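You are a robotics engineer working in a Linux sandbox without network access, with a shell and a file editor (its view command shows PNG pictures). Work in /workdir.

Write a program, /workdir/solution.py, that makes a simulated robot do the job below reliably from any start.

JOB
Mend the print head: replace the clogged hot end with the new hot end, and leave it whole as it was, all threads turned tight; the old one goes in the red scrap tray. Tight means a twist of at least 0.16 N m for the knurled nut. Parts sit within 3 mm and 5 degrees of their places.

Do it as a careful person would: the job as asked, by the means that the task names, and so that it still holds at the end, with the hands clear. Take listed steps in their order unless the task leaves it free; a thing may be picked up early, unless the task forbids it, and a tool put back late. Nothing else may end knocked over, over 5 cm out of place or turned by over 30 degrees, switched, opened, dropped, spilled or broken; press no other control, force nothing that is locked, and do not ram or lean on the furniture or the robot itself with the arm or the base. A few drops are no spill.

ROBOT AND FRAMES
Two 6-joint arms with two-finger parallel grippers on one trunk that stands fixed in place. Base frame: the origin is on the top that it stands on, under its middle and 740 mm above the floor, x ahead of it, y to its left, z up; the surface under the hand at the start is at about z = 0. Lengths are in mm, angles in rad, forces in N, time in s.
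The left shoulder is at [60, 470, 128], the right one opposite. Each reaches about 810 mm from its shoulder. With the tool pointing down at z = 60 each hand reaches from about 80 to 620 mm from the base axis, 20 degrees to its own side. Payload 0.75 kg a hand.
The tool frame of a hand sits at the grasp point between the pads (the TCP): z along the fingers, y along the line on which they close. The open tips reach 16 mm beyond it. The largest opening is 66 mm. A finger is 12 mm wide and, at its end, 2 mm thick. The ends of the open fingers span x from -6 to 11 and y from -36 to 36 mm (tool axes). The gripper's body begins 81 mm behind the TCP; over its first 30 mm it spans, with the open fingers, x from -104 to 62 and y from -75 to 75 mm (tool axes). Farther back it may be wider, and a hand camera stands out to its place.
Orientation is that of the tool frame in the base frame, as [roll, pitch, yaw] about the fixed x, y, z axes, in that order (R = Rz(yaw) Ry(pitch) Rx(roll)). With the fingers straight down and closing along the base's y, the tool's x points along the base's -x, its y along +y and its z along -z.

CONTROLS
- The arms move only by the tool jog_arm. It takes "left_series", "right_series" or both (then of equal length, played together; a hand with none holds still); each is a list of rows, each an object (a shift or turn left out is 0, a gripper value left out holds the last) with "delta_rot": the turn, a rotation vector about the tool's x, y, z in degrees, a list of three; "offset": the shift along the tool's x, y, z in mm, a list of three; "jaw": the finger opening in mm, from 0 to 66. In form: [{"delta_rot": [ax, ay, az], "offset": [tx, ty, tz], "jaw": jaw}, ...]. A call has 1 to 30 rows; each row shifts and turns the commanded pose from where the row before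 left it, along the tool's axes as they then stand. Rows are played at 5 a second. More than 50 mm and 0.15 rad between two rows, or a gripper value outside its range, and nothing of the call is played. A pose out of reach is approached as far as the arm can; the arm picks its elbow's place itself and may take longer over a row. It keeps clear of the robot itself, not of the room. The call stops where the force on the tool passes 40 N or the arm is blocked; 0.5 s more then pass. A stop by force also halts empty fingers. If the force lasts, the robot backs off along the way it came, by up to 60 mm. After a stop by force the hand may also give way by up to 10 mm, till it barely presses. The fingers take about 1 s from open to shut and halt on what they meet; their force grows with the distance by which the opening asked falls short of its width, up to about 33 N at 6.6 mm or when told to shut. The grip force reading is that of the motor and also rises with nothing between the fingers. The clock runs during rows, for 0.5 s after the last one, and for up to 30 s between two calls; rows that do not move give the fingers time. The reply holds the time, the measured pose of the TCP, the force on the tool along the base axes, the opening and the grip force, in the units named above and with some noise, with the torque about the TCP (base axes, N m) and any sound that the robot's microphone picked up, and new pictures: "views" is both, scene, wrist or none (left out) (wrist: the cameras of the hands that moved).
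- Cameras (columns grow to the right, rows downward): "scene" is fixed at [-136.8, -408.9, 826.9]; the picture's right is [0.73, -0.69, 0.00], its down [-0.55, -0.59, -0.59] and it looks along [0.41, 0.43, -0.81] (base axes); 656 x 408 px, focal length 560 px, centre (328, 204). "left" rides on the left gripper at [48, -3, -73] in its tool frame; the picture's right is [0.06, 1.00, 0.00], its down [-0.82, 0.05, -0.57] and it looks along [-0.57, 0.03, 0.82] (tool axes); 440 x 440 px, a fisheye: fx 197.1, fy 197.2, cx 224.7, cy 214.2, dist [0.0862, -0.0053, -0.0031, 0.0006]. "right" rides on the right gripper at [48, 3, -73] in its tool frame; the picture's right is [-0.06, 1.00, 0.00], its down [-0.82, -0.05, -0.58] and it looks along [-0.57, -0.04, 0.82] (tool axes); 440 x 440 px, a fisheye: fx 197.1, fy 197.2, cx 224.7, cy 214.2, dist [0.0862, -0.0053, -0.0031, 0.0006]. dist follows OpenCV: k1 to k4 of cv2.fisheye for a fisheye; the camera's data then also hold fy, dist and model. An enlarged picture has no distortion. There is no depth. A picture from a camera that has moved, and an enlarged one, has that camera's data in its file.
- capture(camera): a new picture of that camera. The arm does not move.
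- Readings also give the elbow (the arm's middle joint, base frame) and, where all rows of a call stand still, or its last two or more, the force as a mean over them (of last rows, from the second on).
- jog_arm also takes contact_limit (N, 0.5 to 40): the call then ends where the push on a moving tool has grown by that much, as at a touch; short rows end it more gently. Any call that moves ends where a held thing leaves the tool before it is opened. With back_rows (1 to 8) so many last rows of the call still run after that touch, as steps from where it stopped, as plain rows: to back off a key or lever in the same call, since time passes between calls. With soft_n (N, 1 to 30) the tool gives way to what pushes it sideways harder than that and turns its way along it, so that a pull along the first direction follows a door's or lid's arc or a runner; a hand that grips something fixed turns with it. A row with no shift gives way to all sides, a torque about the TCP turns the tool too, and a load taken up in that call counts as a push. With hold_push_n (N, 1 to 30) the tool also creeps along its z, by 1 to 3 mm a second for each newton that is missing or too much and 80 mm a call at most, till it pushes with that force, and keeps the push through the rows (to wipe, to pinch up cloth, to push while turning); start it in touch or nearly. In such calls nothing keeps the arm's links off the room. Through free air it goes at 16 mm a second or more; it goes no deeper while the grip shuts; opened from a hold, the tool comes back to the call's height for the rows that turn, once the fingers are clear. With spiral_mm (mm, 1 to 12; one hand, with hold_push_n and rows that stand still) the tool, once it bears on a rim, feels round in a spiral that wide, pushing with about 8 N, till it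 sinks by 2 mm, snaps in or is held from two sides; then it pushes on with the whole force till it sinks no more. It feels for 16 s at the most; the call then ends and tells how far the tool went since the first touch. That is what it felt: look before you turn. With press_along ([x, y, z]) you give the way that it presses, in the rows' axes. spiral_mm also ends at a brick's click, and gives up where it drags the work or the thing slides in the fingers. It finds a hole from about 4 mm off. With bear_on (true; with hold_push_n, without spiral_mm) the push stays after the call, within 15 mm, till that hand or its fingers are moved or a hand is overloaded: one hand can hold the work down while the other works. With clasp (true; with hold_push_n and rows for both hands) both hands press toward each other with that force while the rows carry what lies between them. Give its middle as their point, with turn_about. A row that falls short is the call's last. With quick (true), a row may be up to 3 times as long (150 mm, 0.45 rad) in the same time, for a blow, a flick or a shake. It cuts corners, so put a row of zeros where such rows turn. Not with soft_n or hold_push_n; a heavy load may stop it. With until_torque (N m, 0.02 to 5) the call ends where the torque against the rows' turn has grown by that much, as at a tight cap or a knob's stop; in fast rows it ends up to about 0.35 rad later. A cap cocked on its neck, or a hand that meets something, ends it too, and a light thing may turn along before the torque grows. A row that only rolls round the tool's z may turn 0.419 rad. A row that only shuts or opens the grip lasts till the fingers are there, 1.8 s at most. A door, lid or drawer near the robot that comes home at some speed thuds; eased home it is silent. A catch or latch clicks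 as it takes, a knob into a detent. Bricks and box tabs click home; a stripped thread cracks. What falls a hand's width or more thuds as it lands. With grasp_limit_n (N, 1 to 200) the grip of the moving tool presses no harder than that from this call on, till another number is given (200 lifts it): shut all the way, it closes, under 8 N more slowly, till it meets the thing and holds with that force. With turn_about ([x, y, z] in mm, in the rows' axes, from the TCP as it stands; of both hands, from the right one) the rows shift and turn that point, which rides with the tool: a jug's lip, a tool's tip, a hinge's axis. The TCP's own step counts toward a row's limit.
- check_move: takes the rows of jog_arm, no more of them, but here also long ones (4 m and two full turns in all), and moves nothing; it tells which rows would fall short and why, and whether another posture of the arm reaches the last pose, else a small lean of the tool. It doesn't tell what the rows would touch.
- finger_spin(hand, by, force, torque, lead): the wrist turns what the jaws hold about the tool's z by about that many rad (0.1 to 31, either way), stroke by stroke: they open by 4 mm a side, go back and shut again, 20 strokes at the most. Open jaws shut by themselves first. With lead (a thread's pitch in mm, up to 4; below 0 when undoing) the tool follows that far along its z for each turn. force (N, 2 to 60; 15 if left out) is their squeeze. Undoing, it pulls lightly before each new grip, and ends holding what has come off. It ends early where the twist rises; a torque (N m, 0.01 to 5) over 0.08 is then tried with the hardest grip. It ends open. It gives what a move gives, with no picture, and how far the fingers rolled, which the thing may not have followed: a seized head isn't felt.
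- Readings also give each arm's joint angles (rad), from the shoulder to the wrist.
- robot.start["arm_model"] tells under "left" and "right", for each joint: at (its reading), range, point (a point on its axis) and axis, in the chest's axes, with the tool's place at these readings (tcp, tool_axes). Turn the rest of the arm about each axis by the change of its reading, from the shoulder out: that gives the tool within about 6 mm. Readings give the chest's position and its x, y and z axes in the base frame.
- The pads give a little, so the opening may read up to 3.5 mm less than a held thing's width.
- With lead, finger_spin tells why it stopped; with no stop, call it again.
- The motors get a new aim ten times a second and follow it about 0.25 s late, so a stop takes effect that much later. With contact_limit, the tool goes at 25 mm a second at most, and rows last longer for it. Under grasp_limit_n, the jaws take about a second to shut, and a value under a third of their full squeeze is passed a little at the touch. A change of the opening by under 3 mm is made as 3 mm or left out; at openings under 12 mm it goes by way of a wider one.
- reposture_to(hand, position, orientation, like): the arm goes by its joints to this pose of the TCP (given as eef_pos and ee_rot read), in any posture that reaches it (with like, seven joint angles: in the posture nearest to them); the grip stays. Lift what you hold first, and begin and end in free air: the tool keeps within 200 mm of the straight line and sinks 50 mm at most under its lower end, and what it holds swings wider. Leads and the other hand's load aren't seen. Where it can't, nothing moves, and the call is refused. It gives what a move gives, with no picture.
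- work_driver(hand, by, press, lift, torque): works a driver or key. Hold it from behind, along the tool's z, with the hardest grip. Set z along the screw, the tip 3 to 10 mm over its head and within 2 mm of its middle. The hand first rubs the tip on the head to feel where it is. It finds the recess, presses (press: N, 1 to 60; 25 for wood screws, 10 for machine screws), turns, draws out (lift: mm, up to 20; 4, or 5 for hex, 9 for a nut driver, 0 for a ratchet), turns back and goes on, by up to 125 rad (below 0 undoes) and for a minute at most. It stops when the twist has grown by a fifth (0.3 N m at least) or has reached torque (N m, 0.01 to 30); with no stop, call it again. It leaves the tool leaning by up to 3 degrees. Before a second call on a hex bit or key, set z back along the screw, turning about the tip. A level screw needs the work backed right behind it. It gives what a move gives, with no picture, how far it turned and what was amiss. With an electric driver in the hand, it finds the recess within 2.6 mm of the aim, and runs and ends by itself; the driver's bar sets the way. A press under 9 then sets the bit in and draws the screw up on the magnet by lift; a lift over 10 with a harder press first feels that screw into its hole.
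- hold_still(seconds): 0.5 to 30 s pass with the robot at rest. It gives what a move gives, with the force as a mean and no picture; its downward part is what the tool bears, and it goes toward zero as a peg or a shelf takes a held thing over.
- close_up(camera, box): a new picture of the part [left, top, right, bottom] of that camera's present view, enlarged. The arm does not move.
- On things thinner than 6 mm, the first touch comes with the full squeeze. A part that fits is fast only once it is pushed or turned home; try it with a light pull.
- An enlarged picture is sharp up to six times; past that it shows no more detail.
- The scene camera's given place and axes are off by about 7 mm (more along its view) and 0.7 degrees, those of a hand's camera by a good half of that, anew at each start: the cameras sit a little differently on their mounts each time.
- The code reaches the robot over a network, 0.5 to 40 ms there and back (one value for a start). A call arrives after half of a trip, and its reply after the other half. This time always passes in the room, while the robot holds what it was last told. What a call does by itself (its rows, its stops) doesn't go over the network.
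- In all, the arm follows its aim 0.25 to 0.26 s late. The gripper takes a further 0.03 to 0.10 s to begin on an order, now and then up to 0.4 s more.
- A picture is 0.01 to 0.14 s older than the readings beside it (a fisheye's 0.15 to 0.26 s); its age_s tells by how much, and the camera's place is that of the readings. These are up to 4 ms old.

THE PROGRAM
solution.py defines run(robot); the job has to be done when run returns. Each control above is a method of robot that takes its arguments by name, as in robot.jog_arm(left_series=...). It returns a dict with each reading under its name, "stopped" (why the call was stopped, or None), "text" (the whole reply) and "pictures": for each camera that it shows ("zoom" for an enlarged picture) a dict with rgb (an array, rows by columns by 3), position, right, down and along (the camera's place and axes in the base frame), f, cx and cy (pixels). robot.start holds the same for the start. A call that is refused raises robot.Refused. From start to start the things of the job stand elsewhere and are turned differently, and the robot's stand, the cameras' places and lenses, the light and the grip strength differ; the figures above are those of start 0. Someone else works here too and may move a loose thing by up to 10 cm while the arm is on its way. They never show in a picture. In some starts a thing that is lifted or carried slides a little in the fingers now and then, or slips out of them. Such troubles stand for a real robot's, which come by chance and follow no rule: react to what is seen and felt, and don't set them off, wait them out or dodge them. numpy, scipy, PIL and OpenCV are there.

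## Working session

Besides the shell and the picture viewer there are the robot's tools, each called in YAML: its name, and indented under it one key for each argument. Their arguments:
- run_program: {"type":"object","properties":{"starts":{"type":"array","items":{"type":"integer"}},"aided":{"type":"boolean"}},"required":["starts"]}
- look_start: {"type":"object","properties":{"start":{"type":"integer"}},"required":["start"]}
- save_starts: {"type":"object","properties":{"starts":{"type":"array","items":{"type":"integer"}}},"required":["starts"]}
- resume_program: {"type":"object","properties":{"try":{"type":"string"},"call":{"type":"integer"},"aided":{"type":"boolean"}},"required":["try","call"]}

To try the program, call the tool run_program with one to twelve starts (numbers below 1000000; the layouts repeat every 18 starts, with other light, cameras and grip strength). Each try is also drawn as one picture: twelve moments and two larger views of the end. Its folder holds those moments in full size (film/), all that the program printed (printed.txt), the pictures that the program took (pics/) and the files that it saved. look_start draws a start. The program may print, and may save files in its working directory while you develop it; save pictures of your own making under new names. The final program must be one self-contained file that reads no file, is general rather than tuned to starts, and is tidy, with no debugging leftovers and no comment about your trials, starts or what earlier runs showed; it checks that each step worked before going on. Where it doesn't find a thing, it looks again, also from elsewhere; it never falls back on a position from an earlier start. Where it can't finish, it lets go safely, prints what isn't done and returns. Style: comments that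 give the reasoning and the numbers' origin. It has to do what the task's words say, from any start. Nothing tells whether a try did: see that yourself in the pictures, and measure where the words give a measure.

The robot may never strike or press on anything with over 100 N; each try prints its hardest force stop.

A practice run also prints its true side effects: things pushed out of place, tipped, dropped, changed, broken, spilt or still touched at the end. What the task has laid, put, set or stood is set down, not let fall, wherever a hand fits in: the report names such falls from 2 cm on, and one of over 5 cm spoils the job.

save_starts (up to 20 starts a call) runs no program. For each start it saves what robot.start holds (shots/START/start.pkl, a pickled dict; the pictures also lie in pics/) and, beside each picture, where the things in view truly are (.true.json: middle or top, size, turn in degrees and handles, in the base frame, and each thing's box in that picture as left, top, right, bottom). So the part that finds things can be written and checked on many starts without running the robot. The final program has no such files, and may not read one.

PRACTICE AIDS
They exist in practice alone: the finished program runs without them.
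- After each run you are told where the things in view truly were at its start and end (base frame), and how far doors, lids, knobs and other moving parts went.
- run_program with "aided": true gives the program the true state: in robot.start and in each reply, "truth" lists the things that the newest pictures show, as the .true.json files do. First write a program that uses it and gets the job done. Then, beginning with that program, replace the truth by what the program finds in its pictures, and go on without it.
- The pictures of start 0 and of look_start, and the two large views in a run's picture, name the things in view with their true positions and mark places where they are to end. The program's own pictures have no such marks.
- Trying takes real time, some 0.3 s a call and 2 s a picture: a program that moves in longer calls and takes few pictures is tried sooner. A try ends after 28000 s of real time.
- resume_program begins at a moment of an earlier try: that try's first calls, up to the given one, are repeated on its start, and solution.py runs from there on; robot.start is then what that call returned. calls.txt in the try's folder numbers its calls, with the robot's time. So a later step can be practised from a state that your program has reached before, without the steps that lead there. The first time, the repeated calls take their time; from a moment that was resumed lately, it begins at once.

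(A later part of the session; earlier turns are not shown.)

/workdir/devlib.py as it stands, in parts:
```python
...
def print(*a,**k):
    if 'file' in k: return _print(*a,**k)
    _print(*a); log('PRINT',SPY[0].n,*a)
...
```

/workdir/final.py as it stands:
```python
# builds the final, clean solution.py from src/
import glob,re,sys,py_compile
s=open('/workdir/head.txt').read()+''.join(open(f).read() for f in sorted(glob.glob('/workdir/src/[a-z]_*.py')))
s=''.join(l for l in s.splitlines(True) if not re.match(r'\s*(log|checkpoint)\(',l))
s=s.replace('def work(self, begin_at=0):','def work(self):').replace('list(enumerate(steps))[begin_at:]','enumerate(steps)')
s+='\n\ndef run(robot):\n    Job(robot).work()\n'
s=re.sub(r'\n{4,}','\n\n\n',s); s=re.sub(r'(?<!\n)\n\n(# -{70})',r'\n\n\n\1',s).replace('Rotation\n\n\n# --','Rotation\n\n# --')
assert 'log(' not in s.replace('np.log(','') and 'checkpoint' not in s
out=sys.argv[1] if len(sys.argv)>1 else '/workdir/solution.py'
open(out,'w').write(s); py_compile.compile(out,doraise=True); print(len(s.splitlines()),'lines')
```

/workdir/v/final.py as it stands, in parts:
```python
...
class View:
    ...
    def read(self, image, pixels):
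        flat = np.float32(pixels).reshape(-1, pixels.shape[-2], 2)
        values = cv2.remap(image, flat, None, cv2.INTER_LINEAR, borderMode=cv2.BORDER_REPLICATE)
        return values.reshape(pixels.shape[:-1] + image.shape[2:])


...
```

```bash
cd /workdir && sed -n 112,250p src/c_vision.py
```

```text
class Outline:
    """Points on the visible edges of a body, some five pixels apart, each with
    the step in tone that the two materials meeting there should make."""

    def __init__(self, view, solids, place, others):
        eye = inv(place)[:3, 3]
        points, along, middles, stuff, weight = [], [], [], [], []
        for solid in (s for s in solids if s.traced):
            ends = solid.corners[solid.outline(eye)]
            length = np.linalg.norm(np.diff(view.pixels(apply(place, ends)), axis=1)[:, 0], axis=1)
            for (a, b), steps in zip(ends, np.clip(length / 5, 1e-3, 60)):
                count = max(1, round(steps))
                points.append(a + np.outer((np.arange(count) + 0.5) / count, b - a))
                along += [unit(b - a)] * count
                middles += [solid.middle] * count
                stuff += [solid.stuff] * count
                weight += [steps / count] * count
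        points, stuff = np.vstack(points), np.array(stuff, object)
        seen = apply(place, points)
        pixels = view.pixels(seen)
        tangent = view.pixels(apply(place, points + 0.1 * np.array(along))) - pixels
        normals = unit(tangent[:, ::-1] * [1, -1] + 1e-12)
        inward = view.pixels(apply(place, 0.99 * points + 0.01 * np.array(middles))) - pixels
        normals *= -np.sign(np.sum(normals * inward, 1))[:, None]
        bodies = [(solids, place)] + list(others)
        inner, inner_depth = first_hit(bodies, view.rays(pixels - 2.0 * normals))
        outer, outer_depth = first_hit(bodies, view.rays(pixels + 2.5 * normals))
        distance = np.linalg.norm(seen, axis=1)
        step = tone([COLOUR[s] for s in inner]) - tone([COLOUR[s] for s in outer])
        size = np.linalg.norm(step, axis=1)
        # An edge is hidden by what lies 6 mm nearer than itself. Inside it, a
        # round body bulges out toward the camera by up to 8 pixels more.
        in_sight = np.minimum(inner_depth + 8 * distance / view.focal[0], outer_depth) > distance - 6
        # Polished metal may look lighter or darker than a grey or the wood that it borders.
        either = (stuff == "shiny") & (outer != "shiny") & (size < 0.5)
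        keep = ((inner == stuff) & (outer != "finger") & view.holds(pixels, 5) & (seen[:, 2] > 10)
                & in_sight & (either | (size > 0.15)))
        self.points, self.normals, self.step = points[keep], normals[keep], step[keep]
        self.weight, self.either = np.array(weight)[keep], either[keep]
        self.slack = (np.array([ROUGH.get(s, 0) for s in stuff]) * view.focal[0] / distance)[keep]

    def likeness(self, view, pixels):
        """From 0 to 1: how well the picture shows each point's step at the
        pixels (points x candidates x 2). Shade and gloss change a step's size
        far more than its direction, so mostly the direction counts."""
        across = 2.0 * self.normals[:, None]
        step = view.read(view.tones, pixels - across) - view.read(view.tones, pixels + across)
        size, wanted = np.linalg.norm(step, axis=2), np.linalg.norm(self.step, axis=1)[:, None] + 1e-6
        part = np.maximum(np.einsum("nkc,nc->nk", step, self.step) / wanted, 0)
        like = np.tanh(part / (0.5 * wanted)) * (part / (size + 0.02)) ** 2
        return np.where(self.either[:, None], 0.7 * np.tanh(size / 0.12), like) * view.holds(pixels, 3)

    def match(self, view, place, reach):
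        """The pixel of each point's edge within reach pixels, and its likeness."""
        pixels = view.pixels(apply(place, self.points))
        steps = np.arange(-reach, reach + 0.1, 0.5)
        like = self.likeness(view, pixels[:, None] + steps[:, None] * self.normals[:, None])
        best = np.argmax(like * (1 - 0.3 * (steps / reach) ** 2), 1)
        rough = pixels + steps[best, None] * self.normals
        # The edge lies where the colour is half way between its two sides.
        fine = np.arange(-3.5, 3.6, 0.5)
        colours = view.read(view.smooth, rough[:, None] + fine[:, None] * self.normals[:, None])
        change = unit(colours[:, :3].mean(1) - colours[:, -3:].mean(1) + 1e-6)
        slope = np.maximum(np.einsum("nkc,nc->nk", colours[:, :-2] - colours[:, 2:], change), 0) ** 2 + 1e-9
        centre = slope @ fine[1:-1] / slope.sum(1)
        return rough + centre[:, None] * self.normals, like[np.arange(len(best)), best]


class Fit:
    """A body's pose in the camera, the share of its outline that the picture
    bears out, the count of such edge points, the outline's mean likeness, and what
    it tells (an inverse covariance, in the body's axes). Its worth sums the likeness
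    above 0.3, about what chance gives, and so compares outlines of unlike length."""

    def __init__(self, place, length=1.0, count=0.0, likeness=0.0, known=np.zeros((6, 6))):
        self.place, self.count, self.known = place, count, known
        self.share, self.merit, self.worth = count / length, likeness / length, likeness - 0.3 * length


def best(fits, count=1):
    return sorted(fits, key=lambda found: -found.worth)[:count]


def slide(view, solids, place, others, reach):
    """Moves a body across the line of sight, by up to reach pixels, to where
    its outline fits best."""
    outline = Outline(view, solids, place, others)
    if len(outline.points) < 8:
        return Fit(place, 100)
    pixels = view.pixels(apply(place, outline.points))
    span = 3.0 * np.arange(-round(reach / 3), round(reach / 3) + 1)
    shifts = np.stack(np.meshgrid(span, span), -1).reshape(-1, 2)
    score = outline.weight @ outline.likeness(view, pixels[:, None] + shifts)
    middle = apply(place, outline.points).mean(0)
    goal = view.rays(view.pixels(middle) + shifts[np.argmax(score)]) * np.linalg.norm(middle)
    return Fit(shift(*(goal - middle)) @ place, outline.weight.sum(), likeness=score.max())


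def fit(view, solids, guess, doubt, others=(), search=0, reaches=(12, 8, 5, 3, 3), start=None):
    """Fits a body's pose in the camera to a guess that is good to doubt (see
    spread; in the body's axes). others may hide or border it."""
    place = guess if start is None else start
    if search:
        place = slide(view, solids, place, others, search).place
    for reach in reaches:
        outline = Outline(view, solids, place, others)
        if len(outline.points) < 8:
            return Fit(guess, 100)
        target, like = outline.match(view, place, reach + round(outline.slack.max()))
        trust = outline.weight * like * (like > 0.25) / (1 + outline.slack ** 2)

        def miss(t):
            return np.sum((view.pixels(apply(t, outline.points)) - target) * outline.normals, 1)

        # Blur and teeth may make all of the outline a little too wide or narrow.
        bias, priors = 0.0, np.r_[doubt, 0.3 + 0.6 * outline.slack.mean()] ** -2.0
        for _ in range(4):
            error = miss(place) + bias
            slopes = np.stack([(miss(place @ twist(1e-4 * e)) + bias - error) / 1e-4 for e in np.eye(6)] + [error * 0 + 1], 1)
            # Neighbouring points err alike, so each counts as good to 1 pixel only.
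            weight = trust / (1 + (error / (0.25 * reach + 2 * outline.slack)) ** 2)
            known = slopes.T @ (weight[:, None] * slopes)
            strayed = np.r_[untwist(inv(guess) @ place), bias]
            step = -np.linalg.solve(known + np.diag(priors), slopes.T @ (weight * error) + strayed * priors)
            place, bias = place @ twist(step[:6]), bias + step[6]
    known = known[:6, :6] - np.outer(known[6, :6], known[6, :6]) / (known[6, 6] + priors[6])
    good = (like > 0.25) & (np.abs(miss(place) + bias) < 1.5 + outline.slack)
    return Fit(place, outline.weight.sum(), outline.weight[good].sum(), outline.weight[good] @ like[good], known)


def refine(view, solids, guess, doubt, others):
    """A fit in an enlarged picture. Shadows and fins can hold an outline in a
    wrong place, so a doubtful one is begun anew from poses strewn round the guess."""
    fits = [fit(view, solids, guess, doubt, others, search) for search in (0, 48)]
    if best(fits)[0].share < 0.85:
        strewn = np.random.default_rng(0).normal(size=(40, 6)) * 1.7 * doubt
        starts = best((slide(view, solids, guess @ twist(six), others, 42) for six in strewn), 5)
        fits += [fit(view, solids, guess, doubt, others, reaches=(8, 5, 3, 3), start=start.place) for start in starts]
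    return best(fits)[0]
```

```bash
cd /workdir && ls && wc -l solution.py && python3 -c "import ast;ast.parse(open('solution.py').read());print('ok')" && md5sum solution.py && cp solution.py /tmp/sol_check.py && python3 final.py && md5sum solution.py && head -60 solution.py
```

```text
__pycache__
ba0.py
cams0.pkl
dev.py
dev2.py
devlib.py
dry.py
dry2.py
dryall.sh
e1.py
e32.py
e33.py
e35.py
e37.py
e39.py
e43.py
e44.py
e47.py
ed.py
exp.py
final.py
fit1.pkl
fit2.pkl
fit3.pkl
full.py
grid.py
head.txt
hold
lg.sh
lib0.py
mk.sh
mont.py
paramfit.py
pics
plot.py
runs
shots
show.py
solution.py
src
src_v036
src_v040
src_v043
src_v049
start0
t1.py
t10.py
t11.py
t12.py
t13.py
t14.py
t14b.py
t15.py
t16.py
t17.py
t18.py
t19.py
t2.py
t20.py
t21.py
t22.py
t23.py
t24.py
t25.py
t3.py
t30.py
t31.py
t32.py
t33.py
t34.py
t35.py
t36.py
t37.py
t38.py
t39.py
t4.py
t40.py
t41.py
t42.py
t5.py
t6.py
t7.py
t8.py
t9.py
v
2201 solution.py
ok
aee725dbecf9ec94c1a179f20c2a9e3f  solution.py
2201 lines
aee725dbecf9ec94c1a179f20c2a9e3f  solution.py
"""Mends the print head: nuts and extruder off, the clogged hot end into the scrap
tray, the new one in, extruder and nuts back on, the nuts turned tight.

The arms' readings are too coarse for these fits, so all is done by sight: the
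outlines of the parts are fitted in the wrist cameras' pictures, and the print
head, which is screwed down, is the landmark that tells each arm where it is.
Each step checks its result; a part that has slipped or was moved is searched
for, turned the right way up if need be, and the step is taken up again.
"""
import functools
import itertools

import cv2
import numpy as np
from scipy import ndimage
from scipy.sparse.csgraph import dijkstra
from scipy.spatial.transform import Rotation

# ---------------------------------------------------------------------------
# Frames. A pose is a 4 x 4 matrix in millimetres; angles in code are degrees
# unless a name says otherwise.
# ---------------------------------------------------------------------------


def pose(rot=None, at=(0, 0, 0)):
    t = np.eye(4)
    if rot is not None:
        t[:3, :3] = rot
    t[:3, 3] = at
    return t


def shift(x=0.0, y=0.0, z=0.0):
    return pose(at=(x, y, z))


def turn(axis, degrees):
    return pose(Rotation.from_euler(axis, degrees, degrees=True).as_matrix())


def inv(t):
    return pose(t[:3, :3].T, -t[:3, :3].T @ t[:3, 3])


def apply(t, points):
    return np.asarray(points, float) @ t[:3, :3].T + t[:3, 3]


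def twist(six):
    """The pose for a shift (mm) followed by a rotation vector (rad)."""
    return pose(Rotation.from_rotvec(six[3:]).as_matrix(), six[:3])


def untwist(t):
    return np.r_[t[:3, 3], Rotation.from_matrix(t[:3, :3]).as_rotvec()]


def gap(a, b):
    """Shift and rotation vector, along the outer axes, that take pose a to b."""
    return np.r_[b[:3, 3] - a[:3, 3], Rotation.from_matrix(b[:3, :3] @ a[:3, :3].T).as_rotvec()]
```

run_program:
  starts: [130,131,132,133,134,135,136,137,138,139,140,141]
  aided: false

```text
start 130: the program ran to its end; ended at 842 s after 522 calls; force stops 0; side effects: none; picture: runs/050_start130/film.png
truly, at the start (base frame, mm): new hot end middle [128.0, -141.0, 12.0], turned -143.0 degrees; extruder middle [248.0, -90.0, 94.0], turned -90.0 degrees; knurled nut middle [241.0, -62.0, 116.0], turned -90.0 degrees; knurled nut middle [241.0, -118.0, 116.0], turned -90.0 degrees; scrap top [269.0, -208.0, 4.0], turned -176.0 degrees; gearbox base middle [299.0, 490.0, 32.0], turned -90.0 degrees; sun gear middle [365.0, 365.0, 24.0], turned -72.0 degrees; brass bush middle [304.0, 361.0, 11.0], turned -76.0 degrees; large bearing middle [235.0, 365.0, 4.0], turned -97.0 degrees; brass bush middle [303.0, 300.0, 11.0], turned -109.0 degrees; thumb nut middle [430.0, 362.0, 8.0], turned -90.0 degrees; brass bush middle [237.0, 300.0, 11.0], turned -109.0 degrees; thumb nut middle [366.0, 300.0, 8.0], turned -90.0 degrees; ring gear middle [278.0, 678.0, 14.0], turned -108.0 degrees; large bearing middle [438.0, 300.0, 4.0], turned -83.0 degrees; planet gear middle [302.0, 236.0, 11.0], turned -77.0 degrees
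truly, at the end (base frame, mm): new hot end middle [241.0, -90.0, 55.0], turned 165.0 degrees; extruder middle [248.0, -90.0, 94.0], turned -90.0 degrees; knurled nut middle [241.0, -62.0, 116.0], turned 94.0 degrees; knurled nut middle [241.0, -118.0, 116.0], turned 40.0 degrees; clogged hot end middle [278.0, -201.0, 16.0], turned 83.0 degrees; scrap top [269.0, -208.0, 4.0], turned -176.0 degrees; sun gear middle [365.0, 365.0, 24.0], turned -72.0 degrees; thumb nut middle [430.0, 362.0, 8.0], turned -90.0 degrees; brass bush middle [304.0, 361.0, 11.0], turned -76.0 degrees; gearbox base middle [299.0, 490.0, 32.0], turned -90.0 degrees; thumb nut middle [366.0, 300.0, 8.0], turned -90.0 degrees; gearbox leaflet middle [625.0, 490.0, 133.0], turned -90.0 degrees; large bearing middle [438.0, 300.0, 4.0], turned -83.0 degrees; brass bush middle [303.0, 300.0, 11.0], turned -109.0 degrees; large bearing middle [235.0, 365.0, 4.0], turned -97.0 degrees; brass bush middle [237.0, 300.0, 11.0], turned -109.0 degrees
nut tightened to 0.21 N m
nut tightened to 0.22 N m
the print head is mended

start 131: the program ran to its end; ended at 957 s after 578 calls; force stops 0; side effects: none; picture: runs/050_start131/film.png
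truly, at the start (base frame, mm): new hot end middle [299.0, 89.0, 12.0], turned -92.0 degrees; extruder middle [198.0, -90.0, 94.0], turned -90.0 degrees; knurled nut middle [191.0, -62.0, 116.0], turned -90.0 degrees; knurled nut middle [191.0, -118.0, 116.0], turned -90.0 degrees; scrap top [206.0, -265.0, 4.0], turned -87.0 degrees; gearbox leaflet middle [575.0, 490.0, 133.0], turned -90.0 degrees; thumb nut middle [381.0, 362.0, 8.0], turned -90.0 degrees; sun gear middle [315.0, 365.0, 24.0], turned -72.0 degrees; gearbox base middle [249.0, 490.0, 32.0], turned -90.0 degrees; red scrap tray middle [206.0, -265.0, 16.0], turned -87.0 degrees; large bearing middle [388.0, 300.0, 4.0], turned -83.0 degrees; brass bush middle [255.0, 361.0, 11.0], turned -76.0 degrees; print head leaflet middle [486.0, -152.0, 133.0], turned -92.0 degrees; thumb nut middle [316.0, 300.0, 8.0], turned -90.0 degrees; top bridge middle [386.0, 680.0, 4.0], turned -70.0 degrees; brass bush middle [253.0, 300.0, 11.0], turned -109.0 degrees
truly, at the end (base frame, mm): extruder middle [198.0, -90.0, 94.0], turned -90.0 degrees; knurled nut middle [191.0, -62.0, 116.0], turned 93.0 degrees; knurled nut middle [191.0, -118.0, 116.0], turned 96.0 degrees; clogged hot end middle [199.0, -259.0, 16.0], turned -176.0 degrees; scrap top [206.0, -265.0, 4.0], turned -87.0 degrees; sun gear middle [315.0, 365.0, 24.0], turned -72.0 degrees; thumb nut middle [381.0, 362.0, 8.0], turned -90.0 degrees; gearbox leaflet middle [575.0, 490.0, 133.0], turned -90.0 degrees; brass bush middle [255.0, 361.0, 11.0], turned -76.0 degrees; gearbox base middle [249.0, 490.0, 32.0], turned -90.0 degrees; thumb nut middle [316.0, 300.0, 8.0], turned -90.0 degrees; large bearing middle [388.0, 300.0, 4.0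], turned -83.0 degrees; brass bush middle [253.0, 300.0, 11.0], turned -109.0 degrees; print head leaflet middle [486.0, -152.0, 133.0], turned -92.0 degrees; spacer middle [321.0, 234.0, 6.0], turned -92.0 degrees; thumb nut middle [387.0, 230.0, 8.0], turned -90.0 degrees
nut tightened to 0.27 N m
nut tightened to 0.28 N m
the print head is mended

start 132: the program ran to its end; ended at 1018 s after 693 calls; force stops 0; side effects: none; picture: runs/050_start132/film.png
truly, at the start (base frame, mm): new hot end middle [142.0, -53.0, 12.0], turned -134.0 degrees; extruder middle [248.0, -90.0, 94.0], turned -90.0 degrees; knurled nut middle [241.0, -62.0, 116.0], turned -90.0 degrees; knurled nut middle [241.0, -118.0, 116.0], turned -90.0 degrees; scrap top [256.0, -265.0, 4.0], turned -87.0 degrees; gearbox base middle [299.0, 490.0, 32.0], turned -90.0 degrees; red scrap tray middle [256.0, -265.0, 16.0], turned -87.0 degrees; sun gear middle [365.0, 365.0, 24.0], turned -72.0 degrees; brass bush middle [305.0, 361.0, 11.0], turned -76.0 degrees; large bearing middle [235.0, 365.0, 4.0], turned -97.0 degrees; thumb nut middle [431.0, 362.0, 8.0], turned -90.0 degrees; brass bush middle [303.0, 300.0, 11.0], turned -109.0 degrees; brass bush middle [237.0, 300.0, 11.0], turned -109.0 degrees; thumb nut middle [366.0, 300.0, 8.0], turned -90.0 degrees; ring gear middle [279.0, 678.0, 14.0], turned -108.0 degrees; large bearing middle [438.0, 300.0, 4.0], turned -83.0 degrees
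truly, at the end (base frame, mm): new hot end middle [241.0, -90.0, 55.0], turned -180.0 degrees; extruder middle [248.0, -90.0, 94.0], turned -90.0 degrees; knurled nut middle [241.0, -62.0, 116.0], turned -85.0 degrees; knurled nut middle [241.0, -118.0, 116.0], turned -111.0 degrees; clogged hot end middle [258.0, -255.0, 16.0], turned 34.0 degrees; scrap top [256.0, -265.0, 4.0], turned -87.0 degrees; sun gear middle [365.0, 365.0, 24.0], turned -72.0 degrees; thumb nut middle [431.0, 362.0, 8.0], turned -90.0 degrees; brass bush middle [305.0, 361.0, 11.0], turned -76.0 degrees; gearbox base middle [299.0, 490.0, 32.0], turned -90.0 degrees; brass bush middle [303.0, 300.0, 11.0], turned -109.0 degrees; gearbox leaflet middle [625.0, 490.0, 133.0], turned -90.0 degrees; large bearing middle [438.0, 300.0, 4.0], turned -83.0 degrees; large bearing middle [235.0, 365.0, 4.0], turned -97.0 degrees; red scrap tray middle [256.0, -265.0, 16.0], turned -87.0 degrees; brass bush middle [237.0, 300.0, 11.0], turned -109.0 degrees
nut tightened to 0.24 N m
nut tightened to 0.20 N m
the print head is mended

start 133: the program ran to its end; ended at 869 s after 554 calls; force stops 0; side effects: none; picture: runs/050_start133/film.png
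truly, at the start (base frame, mm): new hot end middle [137.0, 69.0, 12.0], turned 72.0 degrees; extruder middle [248.0, -90.0, 94.0], turned -90.0 degrees; knurled nut middle [241.0, -62.0, 116.0], turned -90.0 degrees; knurled nut middle [241.0, -118.0, 116.0], turned -90.0 degrees; scrap top [256.0, -265.0, 4.0], turned -87.0 degrees; gearbox base middle [299.0, 490.0, 32.0], turned -90.0 degrees; red scrap tray middle [256.0, -265.0, 16.0], turned -87.0 degrees; sun gear middle [365.0, 365.0, 24.0], turned -72.0 degrees; brass bush middle [305.0, 361.0, 11.0], turned -76.0 degrees; large bearing middle [235.0, 365.0, 4.0], turned -97.0 degrees; thumb nut middle [431.0, 362.0, 8.0], turned -90.0 degrees; brass bush middle [303.0, 300.0, 11.0], turned -109.0 degrees; brass bush middle [237.0, 300.0, 11.0], turned -109.0 degrees; thumb nut middle [366.0, 300.0, 8.0], turned -90.0 degrees; ring gear middle [279.0, 678.0, 14.0], turned -108.0 degrees; print head leaflet middle [551.0, -117.0, 133.0], turned -73.0 degrees
truly, at the end (base frame, mm): new hot end middle [241.0, -90.0, 55.0], turned 172.0 degrees; extruder middle [248.0, -90.0, 94.0], turned -90.0 degrees; knurled nut middle [241.0, -62.0, 116.0], turned -139.0 degrees; knurled nut middle [241.0, -118.0, 116.0], turned 105.0 degrees; clogged hot end middle [256.0, -257.0, 16.0], turned 151.0 degrees; scrap top [256.0, -265.0, 4.0], turned -87.0 degrees; sun gear middle [365.0, 365.0, 24.0], turned -72.0 degrees; thumb nut middle [431.0, 362.0, 8.0], turned -90.0 degrees; brass bush middle [305.0, 361.0, 11.0], turned -76.0 degrees; gearbox base middle [299.0, 490.0, 32.0], turned -90.0 degrees; thumb nut middle [366.0, 300.0, 8.0], turned -90.0 degrees; brass bush middle [303.0, 300.0, 11.0], turned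 -109.0 degrees; large bearing middle [438.0, 300.0, 4.0], turned -83.0 degrees; large bearing middle [235.0, 365.0, 4.0], turned -97.0 degrees; gearbox leaflet middle [625.0, 490.0, 133.0], turned -90.0 degrees; brass bush middle [237.0, 300.0, 11.0], turned -109.0 degrees
nut tightened to 0.26 N m
nut tightened to 0.22 N m
the print head is mended

start 134: the program ran to its end; ended at 921 s after 609 calls; force stops 0; side effects: none; picture: runs/050_start134/film.png
truly, at the start (base frame, mm): new hot end middle [95.0, 92.0, 12.0], turned -8.0 degrees; extruder middle [198.0, -40.0, 94.0], turned -90.0 degrees; knurled nut middle [191.0, -12.0, 116.0], turned -90.0 degrees; knurled nut middle [191.0, -68.0, 116.0], turned -90.0 degrees; scrap top [206.0, -215.0, 4.0], turned -87.0 degrees; print head leaflet middle [399.0, -151.0, 133.0], turned -89.0 degrees; red scrap tray middle [206.0, -215.0, 16.0], turned -87.0 degrees; spacer middle [322.0, 217.0, 6.0], turned -101.0 degrees; spacer middle [253.0, 218.0, 6.0], turned -99.0 degrees; crank middle [388.0, 209.0, 16.0], turned -82.0 degrees; planet gear middle [184.0, 221.0, 11.0], turned -72.0 degrees; planet gear middle [252.0, 286.0, 11.0], turned -77.0 degrees; spacer middle [321.0, 284.0, 6.0], turned -92.0 degrees; thumb nut middle [387.0, 280.0, 8.0], turned -90.0 degrees; planet gear middle [189.0, 287.0, 11.0], turned -115.0 degrees; brass bush middle [253.0, 350.0, 11.0], turned -109.0 degrees
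truly, at the end (base frame, mm): new hot end middle [191.0, -40.0, 55.0], turned 0.0 degrees; extruder middle [198.0, -39.0, 94.0], turned -90.0 degrees; knurled nut middle [191.0, -12.0, 116.0], turned 99.0 degrees; knurled nut middle [191.0, -68.0, 116.0], turned 111.0 degrees; clogged hot end middle [212.0, -207.0, 16.0], turned 14.0 degrees; scrap top [206.0, -215.0, 4.0], turned -87.0 degrees; thumb nut middle [387.0, 280.0, 8.0], turned -90.0 degrees; spacer middle [321.0, 284.0, 6.0], turned -92.0 degrees; print head leaflet middle [399.0, -151.0, 133.0], turned -89.0 degrees; planet gear middle [252.0, 286.0, 11.0], turned -77.0 degrees; crank middle [388.0, 209.0, 16.0], turned -82.0 degrees; large bearing middle [185.0, 415.0, 4.0], turned -97.0 degrees; brass bush middle [187.0, 350.0, 11.0], turned -109.0 degrees; spacer middle [322.0, 217.0, 6.0], turned -101.0 degrees; planet gear middle [189.0, 287.0, 11.0], turned -115.0 degrees; spacer middle [253.0, 218.0, 6.0], turned -99.0 degrees
nut tightened to 0.28 N m
nut tightened to 0.24 N m
the print head is mended

start 135: the program ran to its end; ended at 951 s after 562 calls; force stops 0; side effects: none; picture: runs/050_start135/film.png
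truly, at the start (base frame, mm): new hot end middle [258.0, 20.0, 12.0], turned 115.0 degrees; extruder middle [198.0, -140.0, 94.0], turned -90.0 degrees; knurled nut middle [191.0, -112.0, 116.0], turned -90.0 degrees; knurled nut middle [191.0, -168.0, 116.0], turned -90.0 degrees; scrap top [206.0, -315.0, 4.0], turned -87.0 degrees; print head leaflet middle [399.0, -216.0, 133.0], turned -90.0 degrees; gearbox base middle [249.0, 440.0, 32.0], turned -90.0 degrees; red scrap tray middle [206.0, -315.0, 16.0], turned -87.0 degrees; sun gear middle [315.0, 315.0, 24.0], turned -72.0 degrees; ring gear middle [229.0, 628.0, 14.0], turned -108.0 degrees; brass bush middle [255.0, 311.0, 11.0], turned -76.0 degrees; gearbox leaflet middle [575.0, 440.0, 133.0], turned -90.0 degrees; thumb nut middle [381.0, 312.0, 8.0], turned -90.0 degrees; top bridge middle [386.0, 630.0, 4.0], turned -70.0 degrees; large bearing middle [185.0, 315.0, 4.0], turned -97.0 degrees; thumb nut middle [316.0, 250.0, 8.0], turned -90.0 degrees
truly, at the end (base frame, mm): new hot end middle [191.0, -140.0, 55.0], turned 16.0 degrees; extruder middle [198.0, -140.0, 94.0], turned -90.0 degrees; knurled nut middle [191.0, -112.0, 116.0], turned -151.0 degrees; knurled nut middle [191.0, -168.0, 116.0], turned 102.0 degrees; clogged hot end middle [209.0, -306.0, 16.0], turned 29.0 degrees; scrap top [206.0, -315.0, 4.0], turned -87.0 degrees; print head leaflet middle [399.0, -216.0, 133.0], turned -90.0 degrees; gearbox leaflet middle [575.0, 440.0, 133.0], turned -90.0 degrees; sun gear middle [315.0, 315.0, 24.0], turned -72.0 degrees; thumb nut middle [381.0, 312.0, 8.0], turned -90.0 degrees; gearbox base middle [249.0, 440.0, 32.0], turned -90.0 degrees; brass bush middle [255.0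, 311.0, 11.0], turned -76.0 degrees; thumb nut middle [316.0, 250.0, 8.0], turned -90.0 degrees; large bearing middle [388.0, 250.0, 4.0], turned -83.0 degrees; red scrap tray middle [206.0, -315.0, 16.0], turned -87.0 degrees; top bridge middle [386.0, 630.0, 4.0], turned -70.0 degrees
nut tightened to 0.26 N m
nut tightened to 0.37 N m
the print head is mended

start 136: the program ran to its end; ended at 866 s after 558 calls; force stops 0; side effects: none; picture: runs/050_start136/film.png
truly, at the start (base frame, mm): new hot end middle [105.0, 9.0, 12.0], turned -167.0 degrees; extruder middle [198.0, -40.0, 94.0], turned -90.0 degrees; knurled nut middle [191.0, -12.0, 116.0], turned -90.0 degrees; knurled nut middle [191.0, -68.0, 116.0], turned -90.0 degrees; scrap top [206.0, -215.0, 4.0], turned -87.0 degrees; print head leaflet middle [446.0, -131.0, 133.0], turned -71.0 degrees; spacer middle [322.0, 217.0, 6.0], turned -101.0 degrees; spacer middle [253.0, 218.0, 6.0], turned -99.0 degrees; crank middle [388.0, 209.0, 16.0], turned -82.0 degrees; red scrap tray middle [206.0, -215.0, 16.0], turned -87.0 degrees; planet gear middle [184.0, 221.0, 11.0], turned -72.0 degrees; planet gear middle [252.0, 286.0, 11.0], turned -77.0 degrees; spacer middle [321.0, 284.0, 6.0], turned -92.0 degrees; thumb nut middle [387.0, 280.0, 8.0], turned -90.0 degrees; planet gear middle [189.0, 287.0, 11.0], turned -115.0 degrees; thumb nut middle [316.0, 350.0, 8.0], turned -90.0 degrees
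truly, at the end (base frame, mm): new hot end middle [191.0, -40.0, 55.0], turned 169.0 degrees; extruder middle [198.0, -40.0, 94.0], turned -90.0 degrees; knurled nut middle [191.0, -12.0, 116.0], turned 88.0 degrees; knurled nut middle [191.0, -68.0, 116.0], turned 90.0 degrees; clogged hot end middle [203.0, -207.0, 16.0], turned 169.0 degrees; scrap top [206.0, -215.0, 4.0], turned -87.0 degrees; gearbox leaflet middle [574.0, 540.0, 133.0], turned -90.0 degrees; thumb nut middle [380.0, 412.0, 8.0], turned -90.0 degrees; sun gear middle [315.0, 415.0, 24.0], turned -72.0 degrees; large bearing middle [388.0, 350.0, 4.0], turned -83.0 degrees; thumb nut middle [316.0, 350.0, 8.0], turned -90.0 degrees; thumb nut middle [387.0, 280.0, 8.0], turned -90.0 degrees; brass bush middle [254.0, 411.0, 11.0], turned -76.0 degrees; brass bush middle [253.0, 350.0, 11.0], turned -109.0 degrees; spacer middle [321.0, 284.0, 6.0], turned -92.0 degrees; gearbox base middle [249.0, 540.0, 32.0], turned -90.0 degrees
nut tightened to 0.21 N m
nut tightened to 0.37 N m
the print head is mended

start 137: the program ran to its end; ended at 925 s after 622 calls; force stops 0; side effects: none; picture: runs/050_start137/film.png
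truly, at the start (base frame, mm): new hot end middle [123.0, -15.0, 12.0], turned 82.0 degrees; extruder middle [248.0, -40.0, 94.0], turned -90.0 degrees; knurled nut middle [241.0, -12.0, 116.0], turned -90.0 degrees; knurled nut middle [241.0, -68.0, 116.0], turned -90.0 degrees; scrap top [256.0, -215.0, 4.0], turned -87.0 degrees; print head leaflet middle [470.0, -82.0, 133.0], turned -98.0 degrees; spacer middle [303.0, 218.0, 6.0], turned -99.0 degrees; planet gear middle [234.0, 221.0, 11.0], turned -72.0 degrees; red scrap tray middle [256.0, -215.0, 16.0], turned -87.0 degrees; spacer middle [372.0, 217.0, 6.0], turned -101.0 degrees; crank middle [438.0, 209.0, 16.0], turned -82.0 degrees; planet gear middle [302.0, 286.0, 11.0], turned -77.0 degrees; planet gear middle [239.0, 287.0, 11.0], turned -115.0 degrees; spacer middle [371.0, 284.0, 6.0], turned -92.0 degrees; thumb nut middle [437.0, 280.0, 8.0], turned -90.0 degrees; brass bush middle [303.0, 350.0, 11.0], turned -109.0 degrees
truly, at the end (base frame, mm): new hot end middle [241.0, -40.0, 55.0], turned 179.0 degrees; extruder middle [248.0, -39.0, 94.0], turned -90.0 degrees; knurled nut middle [241.0, -12.0, 116.0], turned 89.0 degrees; knurled nut middle [241.0, -68.0, 116.0], turned 94.0 degrees; clogged hot end middle [257.0, -206.0, 16.0], turned 150.0 degrees; scrap top [256.0, -215.0, 4.0], turned -87.0 degrees; sun gear middle [365.0, 415.0, 24.0], turned -72.0 degrees; brass bush middle [304.0, 411.0, 11.0], turned -76.0 degrees; thumb nut middle [366.0, 350.0, 8.0], turned -90.0 degrees; brass bush middle [303.0, 350.0, 11.0], turned -109.0 degrees; large bearing middle [438.0, 350.0, 4.0], turned -83.0 degrees; gearbox base middle [299.0, 540.0, 32.0], turned -90.0 degrees;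 large bearing middle [235.0, 415.0, 4.0], turned -97.0 degrees; brass bush middle [237.0, 350.0, 11.0], turned -109.0 degrees; spacer middle [371.0, 284.0, 6.0], turned -92.0 degrees; planet gear middle [302.0, 286.0, 11.0], turned -77.0 degrees
nut tightened to 0.27 N m
nut tightened to 0.25 N m
the print head is mended

start 138: the program ran to its end; ended at 902 s after 610 calls; force stops 0; side effects: none; picture: runs/050_start138/film.png
truly, at the start (base frame, mm): new hot end middle [377.0, -56.0, 12.0], turned -122.0 degrees; extruder middle [248.0, -90.0, 94.0], turned -90.0 degrees; knurled nut middle [241.0, -62.0, 116.0], turned -90.0 degrees; knurled nut middle [241.0, -118.0, 116.0], turned -90.0 degrees; scrap top [256.0, -265.0, 4.0], turned -87.0 degrees; sun gear middle [365.0, 365.0, 24.0], turned -72.0 degrees; gearbox base middle [299.0, 490.0, 32.0], turned -90.0 degrees; thumb nut middle [430.0, 362.0, 8.0], turned -90.0 degrees; gearbox leaflet middle [625.0, 490.0, 133.0], turned -90.0 degrees; brass bush middle [304.0, 361.0, 11.0], turned -76.0 degrees; red scrap tray middle [256.0, -265.0, 16.0], turned -87.0 degrees; thumb nut middle [366.0, 300.0, 8.0], turned -90.0 degrees; large bearing middle [438.0, 300.0, 4.0], turned -83.0 degrees; print head leaflet middle [535.0, -129.0, 133.0], turned -92.0 degrees; brass bush middle [303.0, 300.0, 11.0], turned -109.0 degrees; large bearing middle [235.0, 365.0, 4.0], turned -97.0 degrees
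truly, at the end (base frame, mm): new hot end middle [241.0, -90.0, 55.0], turned -6.0 degrees; extruder middle [248.0, -90.0, 94.0], turned -90.0 degrees; knurled nut middle [241.0, -62.0, 116.0], turned 111.0 degrees; knurled nut middle [241.0, -118.0, 116.0], turned 113.0 degrees; clogged hot end middle [259.0, -256.0, 16.0], turned 34.0 degrees; scrap top [256.0, -265.0, 4.0], turned -87.0 degrees; sun gear middle [365.0, 365.0, 24.0], turned -72.0 degrees; thumb nut middle [430.0, 362.0, 8.0], turned -90.0 degrees; thumb nut middle [366.0, 300.0, 8.0], turned -90.0 degrees; large bearing middle [438.0, 300.0, 4.0], turned -83.0 degrees; red scrap tray middle [256.0, -265.0, 16.0], turned -87.0 degrees; gearbox leaflet middle [625.0, 490.0, 133.0], turned -90.0 degrees; planet gear middle [302.0, 236.0, 11.0], turned -77.0 degrees; spacer middle [371.0, 234.0, 6.0], turned -92.0 degrees; thumb nut middle [437.0, 230.0, 8.0], turned -90.0 degrees; print head leaflet middle [535.0, -129.0, 133.0], turned -92.0 degrees
nut tightened to 0.27 N m
nut tightened to 0.24 N m
the print head is mended

start 139: the program ran to its end; ended at 901 s after 586 calls; force stops 0; side effects: none; picture: runs/050_start139/film.png
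truly, at the start (base frame, mm): new hot end middle [269.0, 71.0, 12.0], turned -38.0 degrees; extruder middle [198.0, -40.0, 94.0], turned -90.0 degrees; knurled nut middle [191.0, -12.0, 116.0], turned -90.0 degrees; knurled nut middle [191.0, -68.0, 116.0], turned -90.0 degrees; scrap top [206.0, -215.0, 4.0], turned -87.0 degrees; print head leaflet middle [459.0, -122.0, 133.0], turned -79.0 degrees; red scrap tray middle [206.0, -215.0, 16.0], turned -87.0 degrees; spacer middle [322.0, 217.0, 6.0], turned -101.0 degrees; spacer middle [253.0, 217.0, 6.0], turned -99.0 degrees; crank middle [388.0, 209.0, 16.0], turned -82.0 degrees; planet gear middle [184.0, 221.0, 11.0], turned -73.0 degrees; planet gear middle [252.0, 286.0, 11.0], turned -77.0 degrees; spacer middle [321.0, 284.0, 6.0], turned -92.0 degrees; thumb nut middle [387.0, 280.0, 8.0], turned -90.0 degrees; planet gear middle [189.0, 287.0, 11.0], turned -115.0 degrees; brass bush middle [253.0, 350.0, 11.0], turned -109.0 degrees
truly, at the end (base frame, mm): new hot end middle [191.0, -40.0, 55.0], turned 12.0 degrees; extruder middle [198.0, -40.0, 94.0], turned -90.0 degrees; knurled nut middle [191.0, -12.0, 116.0], turned -149.0 degrees; knurled nut middle [191.0, -68.0, 116.0], turned 100.0 degrees; clogged hot end middle [212.0, -205.0, 16.0], turned 30.0 degrees; scrap top [206.0, -215.0, 4.0], turned -87.0 degrees; thumb nut middle [381.0, 412.0, 8.0], turned -90.0 degrees; gearbox leaflet middle [575.0, 540.0, 133.0], turned -90.0 degrees; sun gear middle [315.0, 415.0, 24.0], turned -72.0 degrees; thumb nut middle [316.0, 350.0, 8.0], turned -90.0 degrees; thumb nut middle [387.0, 280.0, 8.0], turned -90.0 degrees; spacer middle [321.0, 284.0, 6.0], turned -92.0 degrees; brass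 bush middle [253.0, 350.0, 11.0], turned -109.0 degrees; planet gear middle [252.0, 286.0, 11.0], turned -77.0 degrees; crank middle [388.0, 209.0, 16.0], turned -82.0 degrees; spacer middle [322.0, 217.0, 6.0], turned -101.0 degrees
nut tightened to 0.22 N m
nut tightened to 0.35 N m
the print head is mended

start 140: the program ran to its end; ended at 845 s after 542 calls; force stops 0; side effects: none; picture: runs/050_start140/film.png
truly, at the start (base frame, mm): new hot end middle [263.0, 144.0, 12.0], turned -126.0 degrees; extruder middle [198.0, -40.0, 94.0], turned -90.0 degrees; knurled nut middle [191.0, -12.0, 116.0], turned -90.0 degrees; knurled nut middle [191.0, -68.0, 116.0], turned -90.0 degrees; scrap top [214.0, -161.0, 4.0], turned 3.0 degrees; print head leaflet middle [416.0, -71.0, 133.0], turned -90.0 degrees; red scrap tray middle [214.0, -161.0, 16.0], turned 3.0 degrees; spacer middle [253.0, 218.0, 6.0], turned -99.0 degrees; spacer middle [322.0, 217.0, 6.0], turned -101.0 degrees; crank middle [388.0, 209.0, 16.0], turned -82.0 degrees; planet gear middle [184.0, 221.0, 11.0], turned -72.0 degrees; planet gear middle [252.0, 286.0, 11.0], turned -77.0 degrees; spacer middle [321.0, 284.0, 6.0], turned -92.0 degrees; planet gear middle [189.0, 287.0, 11.0], turned -115.0 degrees; thumb nut middle [387.0, 280.0, 8.0], turned -90.0 degrees; brass bush middle [253.0, 350.0, 11.0], turned -109.0 degrees
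truly, at the end (base frame, mm): new hot end middle [191.0, -40.0, 55.0], turned 16.0 degrees; extruder middle [198.0, -40.0, 94.0], turned -90.0 degrees; knurled nut middle [191.0, -12.0, 116.0], turned 96.0 degrees; knurled nut middle [191.0, -68.0, 116.0], turned 94.0 degrees; clogged hot end middle [224.0, -159.0, 16.0], turned 62.0 degrees; scrap top [214.0, -161.0, 4.0], turned 3.0 degrees; sun gear middle [315.0, 415.0, 24.0], turned -72.0 degrees; thumb nut middle [380.0, 412.0, 8.0], turned -90.0 degrees; thumb nut middle [316.0, 350.0, 8.0], turned -90.0 degrees; large bearing middle [388.0, 350.0, 4.0], turned -83.0 degrees; gearbox leaflet middle [574.0, 540.0, 133.0], turned -90.0 degrees; thumb nut middle [387.0, 280.0, 8.0], turned -90.0 degrees; spacer middle [321.0, 284.0, 6.0], turned -92.0 degrees; gearbox base middle [249.0, 540.0, 32.0], turned -90.0 degrees; planet gear middle [252.0, 286.0, 11.0], turned -77.0 degrees; large bearing middle [185.0, 415.0, 4.0], turned -97.0 degrees
nut tightened to 0.27 N m
nut tightened to 0.27 N m
the print head is mended

start 141: the program ran to its end; ended at 911 s after 585 calls; force stops 0; side effects: none; picture: runs/050_start141/film.png
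truly, at the start (base frame, mm): new hot end middle [260.0, 76.0, 12.0], turned -35.0 degrees; extruder middle [198.0, -40.0, 94.0], turned -90.0 degrees; knurled nut middle [191.0, -12.0, 116.0], turned -90.0 degrees; knurled nut middle [191.0, -68.0, 116.0], turned -90.0 degrees; scrap top [206.0, -215.0, 4.0], turned -87.0 degrees; print head leaflet middle [415.0, -136.0, 133.0], turned -89.0 degrees; spacer middle [253.0, 218.0, 6.0], turned -99.0 degrees; spacer middle [322.0, 217.0, 6.0], turned -101.0 degrees; crank middle [388.0, 209.0, 16.0], turned -82.0 degrees; planet gear middle [184.0, 221.0, 11.0], turned -72.0 degrees; red scrap tray middle [206.0, -215.0, 16.0], turned -87.0 degrees; planet gear middle [252.0, 286.0, 11.0], turned -77.0 degrees; spacer middle [321.0, 284.0, 6.0], turned -92.0 degrees; thumb nut middle [387.0, 280.0, 8.0], turned -90.0 degrees; planet gear middle [189.0, 287.0, 11.0], turned -115.0 degrees; brass bush middle [253.0, 350.0, 11.0], turned -109.0 degrees
truly, at the end (base frame, mm): new hot end middle [191.0, -40.0, 55.0], turned 1.0 degrees; extruder middle [198.0, -40.0, 94.0], turned -90.0 degrees; knurled nut middle [191.0, -12.0, 116.0], turned -135.0 degrees; knurled nut middle [191.0, -68.0, 116.0], turned 104.0 degrees; clogged hot end middle [210.0, -204.0, 16.0], turned 31.0 degrees; scrap top [206.0, -215.0, 4.0], turned -87.0 degrees; gearbox leaflet middle [574.0, 540.0, 133.0], turned -90.0 degrees; thumb nut middle [387.0, 280.0, 8.0], turned -90.0 degrees; planet gear middle [252.0, 286.0, 11.0], turned -77.0 degrees; large bearing middle [185.0, 415.0, 4.0], turned -97.0 degrees; print head leaflet middle [415.0, -136.0, 133.0], turned -89.0 degrees; brass bush middle [187.0, 350.0, 11.0], turned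 -109.0 degrees; spacer middle [322.0, 217.0, 6.0], turned -101.0 degrees; crank middle [388.0, 209.0, 16.0], turned -82.0 degrees; planet gear middle [189.0, 287.0, 11.0], turned -115.0 degrees; spacer middle [253.0, 218.0, 6.0], turned -99.0 degrees
nut tightened to 0.23 N m
nut tightened to 0.25 N m
the print head is mended
```

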